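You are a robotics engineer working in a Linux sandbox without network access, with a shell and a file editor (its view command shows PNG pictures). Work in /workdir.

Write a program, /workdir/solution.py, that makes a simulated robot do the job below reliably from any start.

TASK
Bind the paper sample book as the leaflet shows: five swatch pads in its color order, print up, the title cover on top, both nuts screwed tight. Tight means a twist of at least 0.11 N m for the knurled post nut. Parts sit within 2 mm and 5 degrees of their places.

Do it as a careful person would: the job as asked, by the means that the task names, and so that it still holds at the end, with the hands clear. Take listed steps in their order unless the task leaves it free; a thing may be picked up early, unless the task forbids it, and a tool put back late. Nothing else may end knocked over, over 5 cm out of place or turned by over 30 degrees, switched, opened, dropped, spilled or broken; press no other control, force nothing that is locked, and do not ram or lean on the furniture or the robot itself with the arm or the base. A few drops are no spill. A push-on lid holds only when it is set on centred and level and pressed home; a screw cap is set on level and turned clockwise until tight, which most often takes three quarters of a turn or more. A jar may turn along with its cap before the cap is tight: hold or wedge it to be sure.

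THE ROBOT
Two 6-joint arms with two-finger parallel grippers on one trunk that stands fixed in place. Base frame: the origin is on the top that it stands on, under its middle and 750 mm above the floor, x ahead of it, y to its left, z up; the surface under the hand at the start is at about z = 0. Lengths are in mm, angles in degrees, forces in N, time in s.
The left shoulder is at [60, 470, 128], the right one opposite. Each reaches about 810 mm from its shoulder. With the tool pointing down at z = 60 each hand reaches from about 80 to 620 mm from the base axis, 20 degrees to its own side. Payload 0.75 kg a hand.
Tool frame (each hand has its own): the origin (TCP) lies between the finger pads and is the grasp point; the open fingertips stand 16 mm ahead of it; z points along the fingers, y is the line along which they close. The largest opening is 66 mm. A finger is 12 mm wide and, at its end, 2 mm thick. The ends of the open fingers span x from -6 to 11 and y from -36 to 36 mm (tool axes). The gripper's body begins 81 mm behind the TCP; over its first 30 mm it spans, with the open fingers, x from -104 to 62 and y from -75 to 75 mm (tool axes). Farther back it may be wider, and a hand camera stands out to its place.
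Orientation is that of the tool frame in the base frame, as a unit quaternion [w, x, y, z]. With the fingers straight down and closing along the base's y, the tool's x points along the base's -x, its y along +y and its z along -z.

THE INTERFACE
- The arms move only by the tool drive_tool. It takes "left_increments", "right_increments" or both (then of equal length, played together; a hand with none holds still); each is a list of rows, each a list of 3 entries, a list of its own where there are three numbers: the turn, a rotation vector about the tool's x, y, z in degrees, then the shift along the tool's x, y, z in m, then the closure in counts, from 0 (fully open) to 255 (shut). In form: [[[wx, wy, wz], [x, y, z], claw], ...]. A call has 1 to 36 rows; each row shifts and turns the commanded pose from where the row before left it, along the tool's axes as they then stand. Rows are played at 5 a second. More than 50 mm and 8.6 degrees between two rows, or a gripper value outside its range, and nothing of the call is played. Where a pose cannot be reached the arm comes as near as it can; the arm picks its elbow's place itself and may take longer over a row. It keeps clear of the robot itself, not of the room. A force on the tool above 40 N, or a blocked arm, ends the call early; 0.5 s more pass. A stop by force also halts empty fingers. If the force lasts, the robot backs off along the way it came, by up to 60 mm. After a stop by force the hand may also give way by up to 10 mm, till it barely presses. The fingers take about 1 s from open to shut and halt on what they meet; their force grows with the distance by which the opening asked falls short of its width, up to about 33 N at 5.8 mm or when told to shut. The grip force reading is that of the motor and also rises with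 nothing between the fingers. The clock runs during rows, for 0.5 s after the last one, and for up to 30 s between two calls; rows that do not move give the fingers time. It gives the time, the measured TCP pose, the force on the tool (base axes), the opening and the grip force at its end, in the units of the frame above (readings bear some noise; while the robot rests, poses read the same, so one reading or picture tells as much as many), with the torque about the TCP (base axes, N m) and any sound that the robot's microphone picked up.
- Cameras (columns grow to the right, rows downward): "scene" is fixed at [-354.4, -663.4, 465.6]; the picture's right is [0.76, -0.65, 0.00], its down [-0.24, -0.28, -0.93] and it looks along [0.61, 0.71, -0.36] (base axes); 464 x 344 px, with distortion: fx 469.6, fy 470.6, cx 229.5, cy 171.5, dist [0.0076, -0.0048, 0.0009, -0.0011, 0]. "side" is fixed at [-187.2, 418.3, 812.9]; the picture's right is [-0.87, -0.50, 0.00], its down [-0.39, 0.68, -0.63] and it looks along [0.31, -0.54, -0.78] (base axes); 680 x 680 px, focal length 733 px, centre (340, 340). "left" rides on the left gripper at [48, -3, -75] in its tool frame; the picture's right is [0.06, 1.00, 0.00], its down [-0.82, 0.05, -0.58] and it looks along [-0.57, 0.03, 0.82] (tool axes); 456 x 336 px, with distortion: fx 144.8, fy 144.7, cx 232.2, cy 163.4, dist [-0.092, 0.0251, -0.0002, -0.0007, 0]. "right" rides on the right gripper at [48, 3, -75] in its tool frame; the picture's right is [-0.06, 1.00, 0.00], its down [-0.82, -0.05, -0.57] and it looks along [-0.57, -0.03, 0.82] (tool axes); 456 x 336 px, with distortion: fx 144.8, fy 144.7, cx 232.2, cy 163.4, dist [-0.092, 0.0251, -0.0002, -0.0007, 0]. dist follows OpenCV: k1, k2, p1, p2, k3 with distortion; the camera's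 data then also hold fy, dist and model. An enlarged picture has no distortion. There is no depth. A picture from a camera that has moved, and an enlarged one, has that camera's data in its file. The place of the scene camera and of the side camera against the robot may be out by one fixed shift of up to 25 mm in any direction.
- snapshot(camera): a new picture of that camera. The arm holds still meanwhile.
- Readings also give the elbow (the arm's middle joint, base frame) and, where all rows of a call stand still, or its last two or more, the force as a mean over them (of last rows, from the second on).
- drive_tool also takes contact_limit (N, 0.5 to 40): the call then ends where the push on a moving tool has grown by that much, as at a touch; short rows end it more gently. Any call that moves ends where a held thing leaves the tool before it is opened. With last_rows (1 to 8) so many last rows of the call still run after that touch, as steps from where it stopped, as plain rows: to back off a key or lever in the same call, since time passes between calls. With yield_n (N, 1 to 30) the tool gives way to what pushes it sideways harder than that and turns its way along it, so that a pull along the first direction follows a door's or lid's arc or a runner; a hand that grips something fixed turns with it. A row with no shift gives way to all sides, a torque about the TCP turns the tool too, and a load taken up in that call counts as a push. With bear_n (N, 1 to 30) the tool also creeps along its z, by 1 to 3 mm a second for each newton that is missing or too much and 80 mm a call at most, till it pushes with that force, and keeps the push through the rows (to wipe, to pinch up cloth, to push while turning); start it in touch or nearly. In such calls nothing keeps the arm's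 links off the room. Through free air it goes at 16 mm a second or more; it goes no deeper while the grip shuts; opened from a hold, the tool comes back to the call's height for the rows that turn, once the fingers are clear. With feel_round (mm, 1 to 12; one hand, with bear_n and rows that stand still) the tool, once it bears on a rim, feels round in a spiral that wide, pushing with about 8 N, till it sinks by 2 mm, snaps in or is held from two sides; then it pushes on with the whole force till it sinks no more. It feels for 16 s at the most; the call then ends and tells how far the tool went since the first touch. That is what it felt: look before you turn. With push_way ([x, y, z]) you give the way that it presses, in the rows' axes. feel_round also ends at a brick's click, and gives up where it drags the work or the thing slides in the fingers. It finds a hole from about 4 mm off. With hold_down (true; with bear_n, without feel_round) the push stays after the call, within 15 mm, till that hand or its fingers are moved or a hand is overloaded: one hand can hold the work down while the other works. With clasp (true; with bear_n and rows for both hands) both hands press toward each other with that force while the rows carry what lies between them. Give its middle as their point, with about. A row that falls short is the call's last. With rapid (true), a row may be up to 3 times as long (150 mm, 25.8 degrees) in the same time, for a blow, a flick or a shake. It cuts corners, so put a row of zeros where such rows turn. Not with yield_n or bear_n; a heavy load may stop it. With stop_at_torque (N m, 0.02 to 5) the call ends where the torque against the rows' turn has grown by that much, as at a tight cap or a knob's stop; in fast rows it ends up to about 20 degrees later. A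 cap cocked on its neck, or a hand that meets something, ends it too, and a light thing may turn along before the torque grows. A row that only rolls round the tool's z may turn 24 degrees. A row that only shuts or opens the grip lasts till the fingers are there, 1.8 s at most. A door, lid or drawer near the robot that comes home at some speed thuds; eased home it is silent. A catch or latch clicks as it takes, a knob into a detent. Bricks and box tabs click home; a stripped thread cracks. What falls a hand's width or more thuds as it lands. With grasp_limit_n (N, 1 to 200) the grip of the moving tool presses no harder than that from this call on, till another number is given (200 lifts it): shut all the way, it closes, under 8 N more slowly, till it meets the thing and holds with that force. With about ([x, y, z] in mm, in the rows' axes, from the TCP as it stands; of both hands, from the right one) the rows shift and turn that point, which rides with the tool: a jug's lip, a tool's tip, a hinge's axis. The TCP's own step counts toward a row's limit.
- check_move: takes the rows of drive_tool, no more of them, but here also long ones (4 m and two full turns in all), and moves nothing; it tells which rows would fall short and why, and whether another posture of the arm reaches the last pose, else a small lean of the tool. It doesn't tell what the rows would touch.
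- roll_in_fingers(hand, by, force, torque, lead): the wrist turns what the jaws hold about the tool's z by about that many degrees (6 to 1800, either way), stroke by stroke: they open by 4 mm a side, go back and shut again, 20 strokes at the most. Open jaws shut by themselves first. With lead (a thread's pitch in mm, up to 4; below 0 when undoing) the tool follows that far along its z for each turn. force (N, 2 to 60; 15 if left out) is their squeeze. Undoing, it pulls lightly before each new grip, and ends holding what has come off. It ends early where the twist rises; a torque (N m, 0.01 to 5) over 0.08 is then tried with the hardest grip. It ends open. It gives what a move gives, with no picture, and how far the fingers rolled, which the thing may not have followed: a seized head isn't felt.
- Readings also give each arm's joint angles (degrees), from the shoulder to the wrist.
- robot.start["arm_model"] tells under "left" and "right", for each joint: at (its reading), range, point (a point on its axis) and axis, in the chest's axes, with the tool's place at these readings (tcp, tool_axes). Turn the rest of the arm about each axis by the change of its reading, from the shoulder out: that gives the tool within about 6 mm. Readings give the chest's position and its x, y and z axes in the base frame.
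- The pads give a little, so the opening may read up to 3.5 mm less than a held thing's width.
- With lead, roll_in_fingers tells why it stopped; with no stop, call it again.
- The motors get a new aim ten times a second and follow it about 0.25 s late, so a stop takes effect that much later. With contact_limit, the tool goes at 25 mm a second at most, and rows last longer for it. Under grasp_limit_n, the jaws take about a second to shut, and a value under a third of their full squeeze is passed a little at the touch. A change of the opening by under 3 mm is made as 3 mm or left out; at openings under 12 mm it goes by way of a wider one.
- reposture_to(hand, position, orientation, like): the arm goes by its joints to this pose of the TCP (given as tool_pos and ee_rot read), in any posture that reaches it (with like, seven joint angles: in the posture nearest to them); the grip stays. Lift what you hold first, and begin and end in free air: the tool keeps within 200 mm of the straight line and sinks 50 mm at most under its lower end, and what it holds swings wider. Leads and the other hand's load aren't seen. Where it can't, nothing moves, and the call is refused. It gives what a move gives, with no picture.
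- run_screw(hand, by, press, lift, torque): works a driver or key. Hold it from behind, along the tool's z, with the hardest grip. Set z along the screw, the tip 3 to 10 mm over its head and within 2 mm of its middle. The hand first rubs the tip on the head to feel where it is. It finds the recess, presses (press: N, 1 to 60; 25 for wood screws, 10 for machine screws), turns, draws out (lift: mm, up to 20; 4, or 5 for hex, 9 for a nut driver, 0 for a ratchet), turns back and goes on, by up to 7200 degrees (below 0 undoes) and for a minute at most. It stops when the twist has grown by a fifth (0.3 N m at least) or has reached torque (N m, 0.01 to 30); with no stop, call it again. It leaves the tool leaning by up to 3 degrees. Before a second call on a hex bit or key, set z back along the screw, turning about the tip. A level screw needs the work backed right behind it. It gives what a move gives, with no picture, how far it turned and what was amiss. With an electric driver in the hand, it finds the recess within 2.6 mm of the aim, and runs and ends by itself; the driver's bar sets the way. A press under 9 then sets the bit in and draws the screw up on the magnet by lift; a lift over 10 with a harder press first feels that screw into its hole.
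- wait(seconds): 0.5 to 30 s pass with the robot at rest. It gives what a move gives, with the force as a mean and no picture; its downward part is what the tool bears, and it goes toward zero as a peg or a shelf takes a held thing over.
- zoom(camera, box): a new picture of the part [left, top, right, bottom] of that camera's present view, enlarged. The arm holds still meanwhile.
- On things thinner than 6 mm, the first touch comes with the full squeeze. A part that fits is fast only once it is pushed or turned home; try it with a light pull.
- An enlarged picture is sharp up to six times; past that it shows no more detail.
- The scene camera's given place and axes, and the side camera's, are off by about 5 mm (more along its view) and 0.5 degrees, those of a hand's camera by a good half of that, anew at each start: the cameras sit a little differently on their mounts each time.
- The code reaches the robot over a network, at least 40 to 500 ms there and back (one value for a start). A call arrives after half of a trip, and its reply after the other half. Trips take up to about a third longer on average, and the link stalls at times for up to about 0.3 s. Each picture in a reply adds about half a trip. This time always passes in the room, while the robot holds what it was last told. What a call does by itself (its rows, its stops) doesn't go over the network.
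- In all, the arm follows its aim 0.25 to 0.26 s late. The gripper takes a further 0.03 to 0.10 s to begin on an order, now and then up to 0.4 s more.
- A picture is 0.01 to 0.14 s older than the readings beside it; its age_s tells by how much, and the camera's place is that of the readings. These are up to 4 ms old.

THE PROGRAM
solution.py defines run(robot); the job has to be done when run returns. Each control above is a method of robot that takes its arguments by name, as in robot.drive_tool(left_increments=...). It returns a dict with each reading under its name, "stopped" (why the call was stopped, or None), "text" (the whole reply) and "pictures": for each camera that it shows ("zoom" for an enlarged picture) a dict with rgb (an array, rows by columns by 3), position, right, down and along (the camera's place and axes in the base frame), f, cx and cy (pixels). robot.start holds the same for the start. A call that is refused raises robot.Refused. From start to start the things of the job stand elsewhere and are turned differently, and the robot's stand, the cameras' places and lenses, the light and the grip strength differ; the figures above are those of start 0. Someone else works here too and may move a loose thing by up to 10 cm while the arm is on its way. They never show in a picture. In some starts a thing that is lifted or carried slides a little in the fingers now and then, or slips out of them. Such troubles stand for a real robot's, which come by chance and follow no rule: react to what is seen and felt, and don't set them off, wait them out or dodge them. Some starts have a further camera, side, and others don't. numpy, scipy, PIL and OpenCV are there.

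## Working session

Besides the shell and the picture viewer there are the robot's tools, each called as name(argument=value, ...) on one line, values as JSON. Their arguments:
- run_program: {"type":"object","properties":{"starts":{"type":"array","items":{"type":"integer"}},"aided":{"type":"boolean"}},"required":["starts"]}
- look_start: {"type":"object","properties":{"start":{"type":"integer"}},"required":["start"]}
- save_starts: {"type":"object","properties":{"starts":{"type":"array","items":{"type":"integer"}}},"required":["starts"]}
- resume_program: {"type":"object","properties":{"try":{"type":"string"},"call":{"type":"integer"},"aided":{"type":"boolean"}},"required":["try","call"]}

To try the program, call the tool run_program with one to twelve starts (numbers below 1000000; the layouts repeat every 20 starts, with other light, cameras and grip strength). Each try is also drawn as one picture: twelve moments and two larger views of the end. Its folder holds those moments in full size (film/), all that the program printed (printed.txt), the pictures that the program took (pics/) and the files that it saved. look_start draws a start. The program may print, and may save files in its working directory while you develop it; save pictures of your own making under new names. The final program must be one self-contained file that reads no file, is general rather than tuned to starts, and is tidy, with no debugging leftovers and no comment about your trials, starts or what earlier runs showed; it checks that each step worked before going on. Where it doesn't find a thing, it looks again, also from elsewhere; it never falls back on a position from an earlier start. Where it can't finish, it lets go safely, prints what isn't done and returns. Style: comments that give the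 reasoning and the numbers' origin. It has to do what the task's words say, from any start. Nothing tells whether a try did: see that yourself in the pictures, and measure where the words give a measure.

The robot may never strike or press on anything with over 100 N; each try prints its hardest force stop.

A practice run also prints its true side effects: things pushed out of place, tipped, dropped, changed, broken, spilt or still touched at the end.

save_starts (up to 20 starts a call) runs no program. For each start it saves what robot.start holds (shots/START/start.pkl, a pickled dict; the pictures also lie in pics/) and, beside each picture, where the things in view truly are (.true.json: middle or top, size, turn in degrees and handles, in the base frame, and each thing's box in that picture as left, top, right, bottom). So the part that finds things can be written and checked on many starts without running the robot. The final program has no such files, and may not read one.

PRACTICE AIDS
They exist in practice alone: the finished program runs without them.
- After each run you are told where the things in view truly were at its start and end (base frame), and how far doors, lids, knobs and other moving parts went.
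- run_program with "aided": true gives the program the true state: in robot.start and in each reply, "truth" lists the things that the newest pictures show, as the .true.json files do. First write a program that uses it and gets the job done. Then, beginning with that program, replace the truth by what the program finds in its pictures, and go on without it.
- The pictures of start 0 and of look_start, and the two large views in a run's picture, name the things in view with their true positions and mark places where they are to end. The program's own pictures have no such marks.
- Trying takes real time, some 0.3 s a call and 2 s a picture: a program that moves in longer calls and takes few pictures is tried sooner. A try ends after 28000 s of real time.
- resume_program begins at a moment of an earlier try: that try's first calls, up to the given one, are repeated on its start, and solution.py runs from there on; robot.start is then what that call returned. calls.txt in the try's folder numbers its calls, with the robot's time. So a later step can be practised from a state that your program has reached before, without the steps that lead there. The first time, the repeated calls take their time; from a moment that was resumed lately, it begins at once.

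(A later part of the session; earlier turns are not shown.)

```bash
cd /workdir && python3 - <<'E'
import cv2,glob,numpy as np,re
tiles=[]
for d in sorted(glob.glob('runs/062_*')+glob.glob('runs/063_*')):
    fs=sorted(glob.glob(d+'/pics/*zoom*.png')+glob.glob(d+'/pics/*zoom*.jpg'),key=lambda f:int(re.findall(r'/(\d+)_[^/]*$',f)[0]))
    if not fs: fs=sorted(glob.glob(d+'/film/*'))
    im=cv2.imread(fs[-1]);im=cv2.resize(im,(300,220),interpolation=cv2.INTER_AREA)
    cv2.putText(im,d.split('start')[1],(4,16),0,0.55,(0,0,255),2);tiles.append(im)
cv2.imwrite('v/end24.png',np.vstack([np.hstack(tiles[i:i+6]) for i in range(0,24,6)]))
E
cmp solution.py runs/063_start1047/solution.py && echo same; grep -c "left the tool" runs/06[23]_*/printed.txt | grep -v ':0'; grep -l "missed the posts" runs/06[23]_*/printed.txt | wc -l; grep -lE "nut has moved|no nut is where" runs/06[23]_*/printed.txt | wc -l; grep -ho "0\.[0-9]* N m" runs/06[23]_*/printed.txt | sort | uniq -c
```

```text
same
runs/062_start803/printed.txt:3
runs/062_start908/printed.txt:2
runs/062_start916/printed.txt:2
runs/063_start1047/printed.txt:2
runs/063_start902/printed.txt:1
runs/063_start909/printed.txt:2
4
3
      1 0.13 N m
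     14 0.14 N m
     17 0.15 N m
      6 0.16 N m
      3 0.17 N m
      2 0.18 N m
      1 0.19 N m
      2 0.20 N m
      2 0.21 N m
```

View /workdir/v/end24.png

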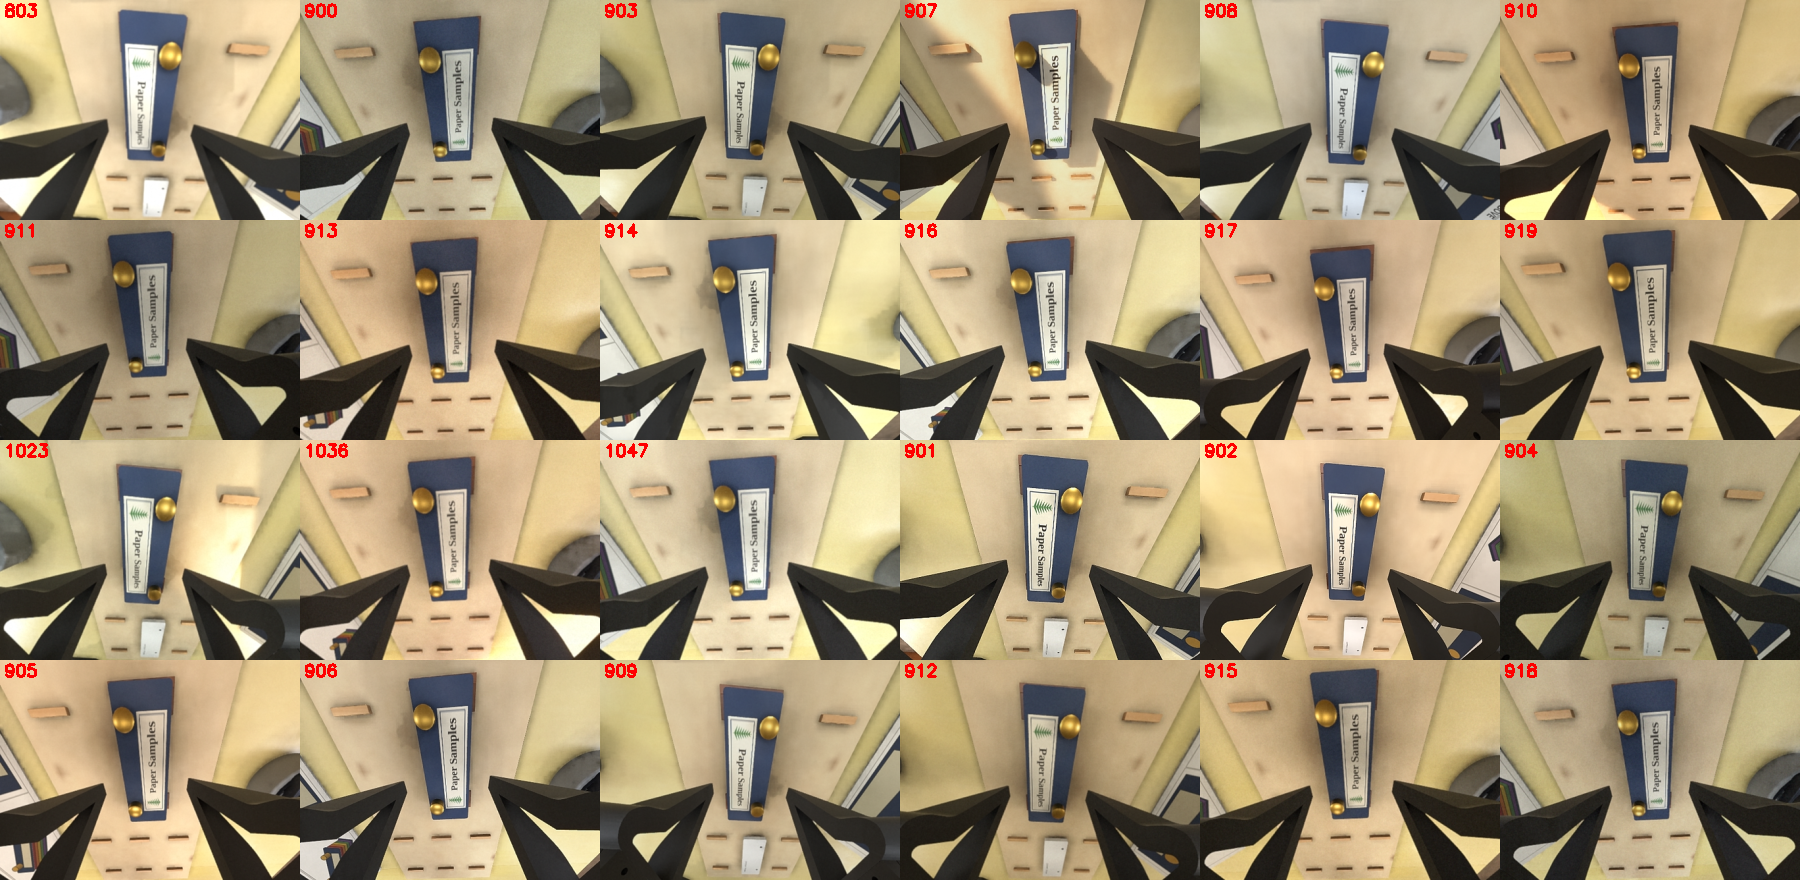

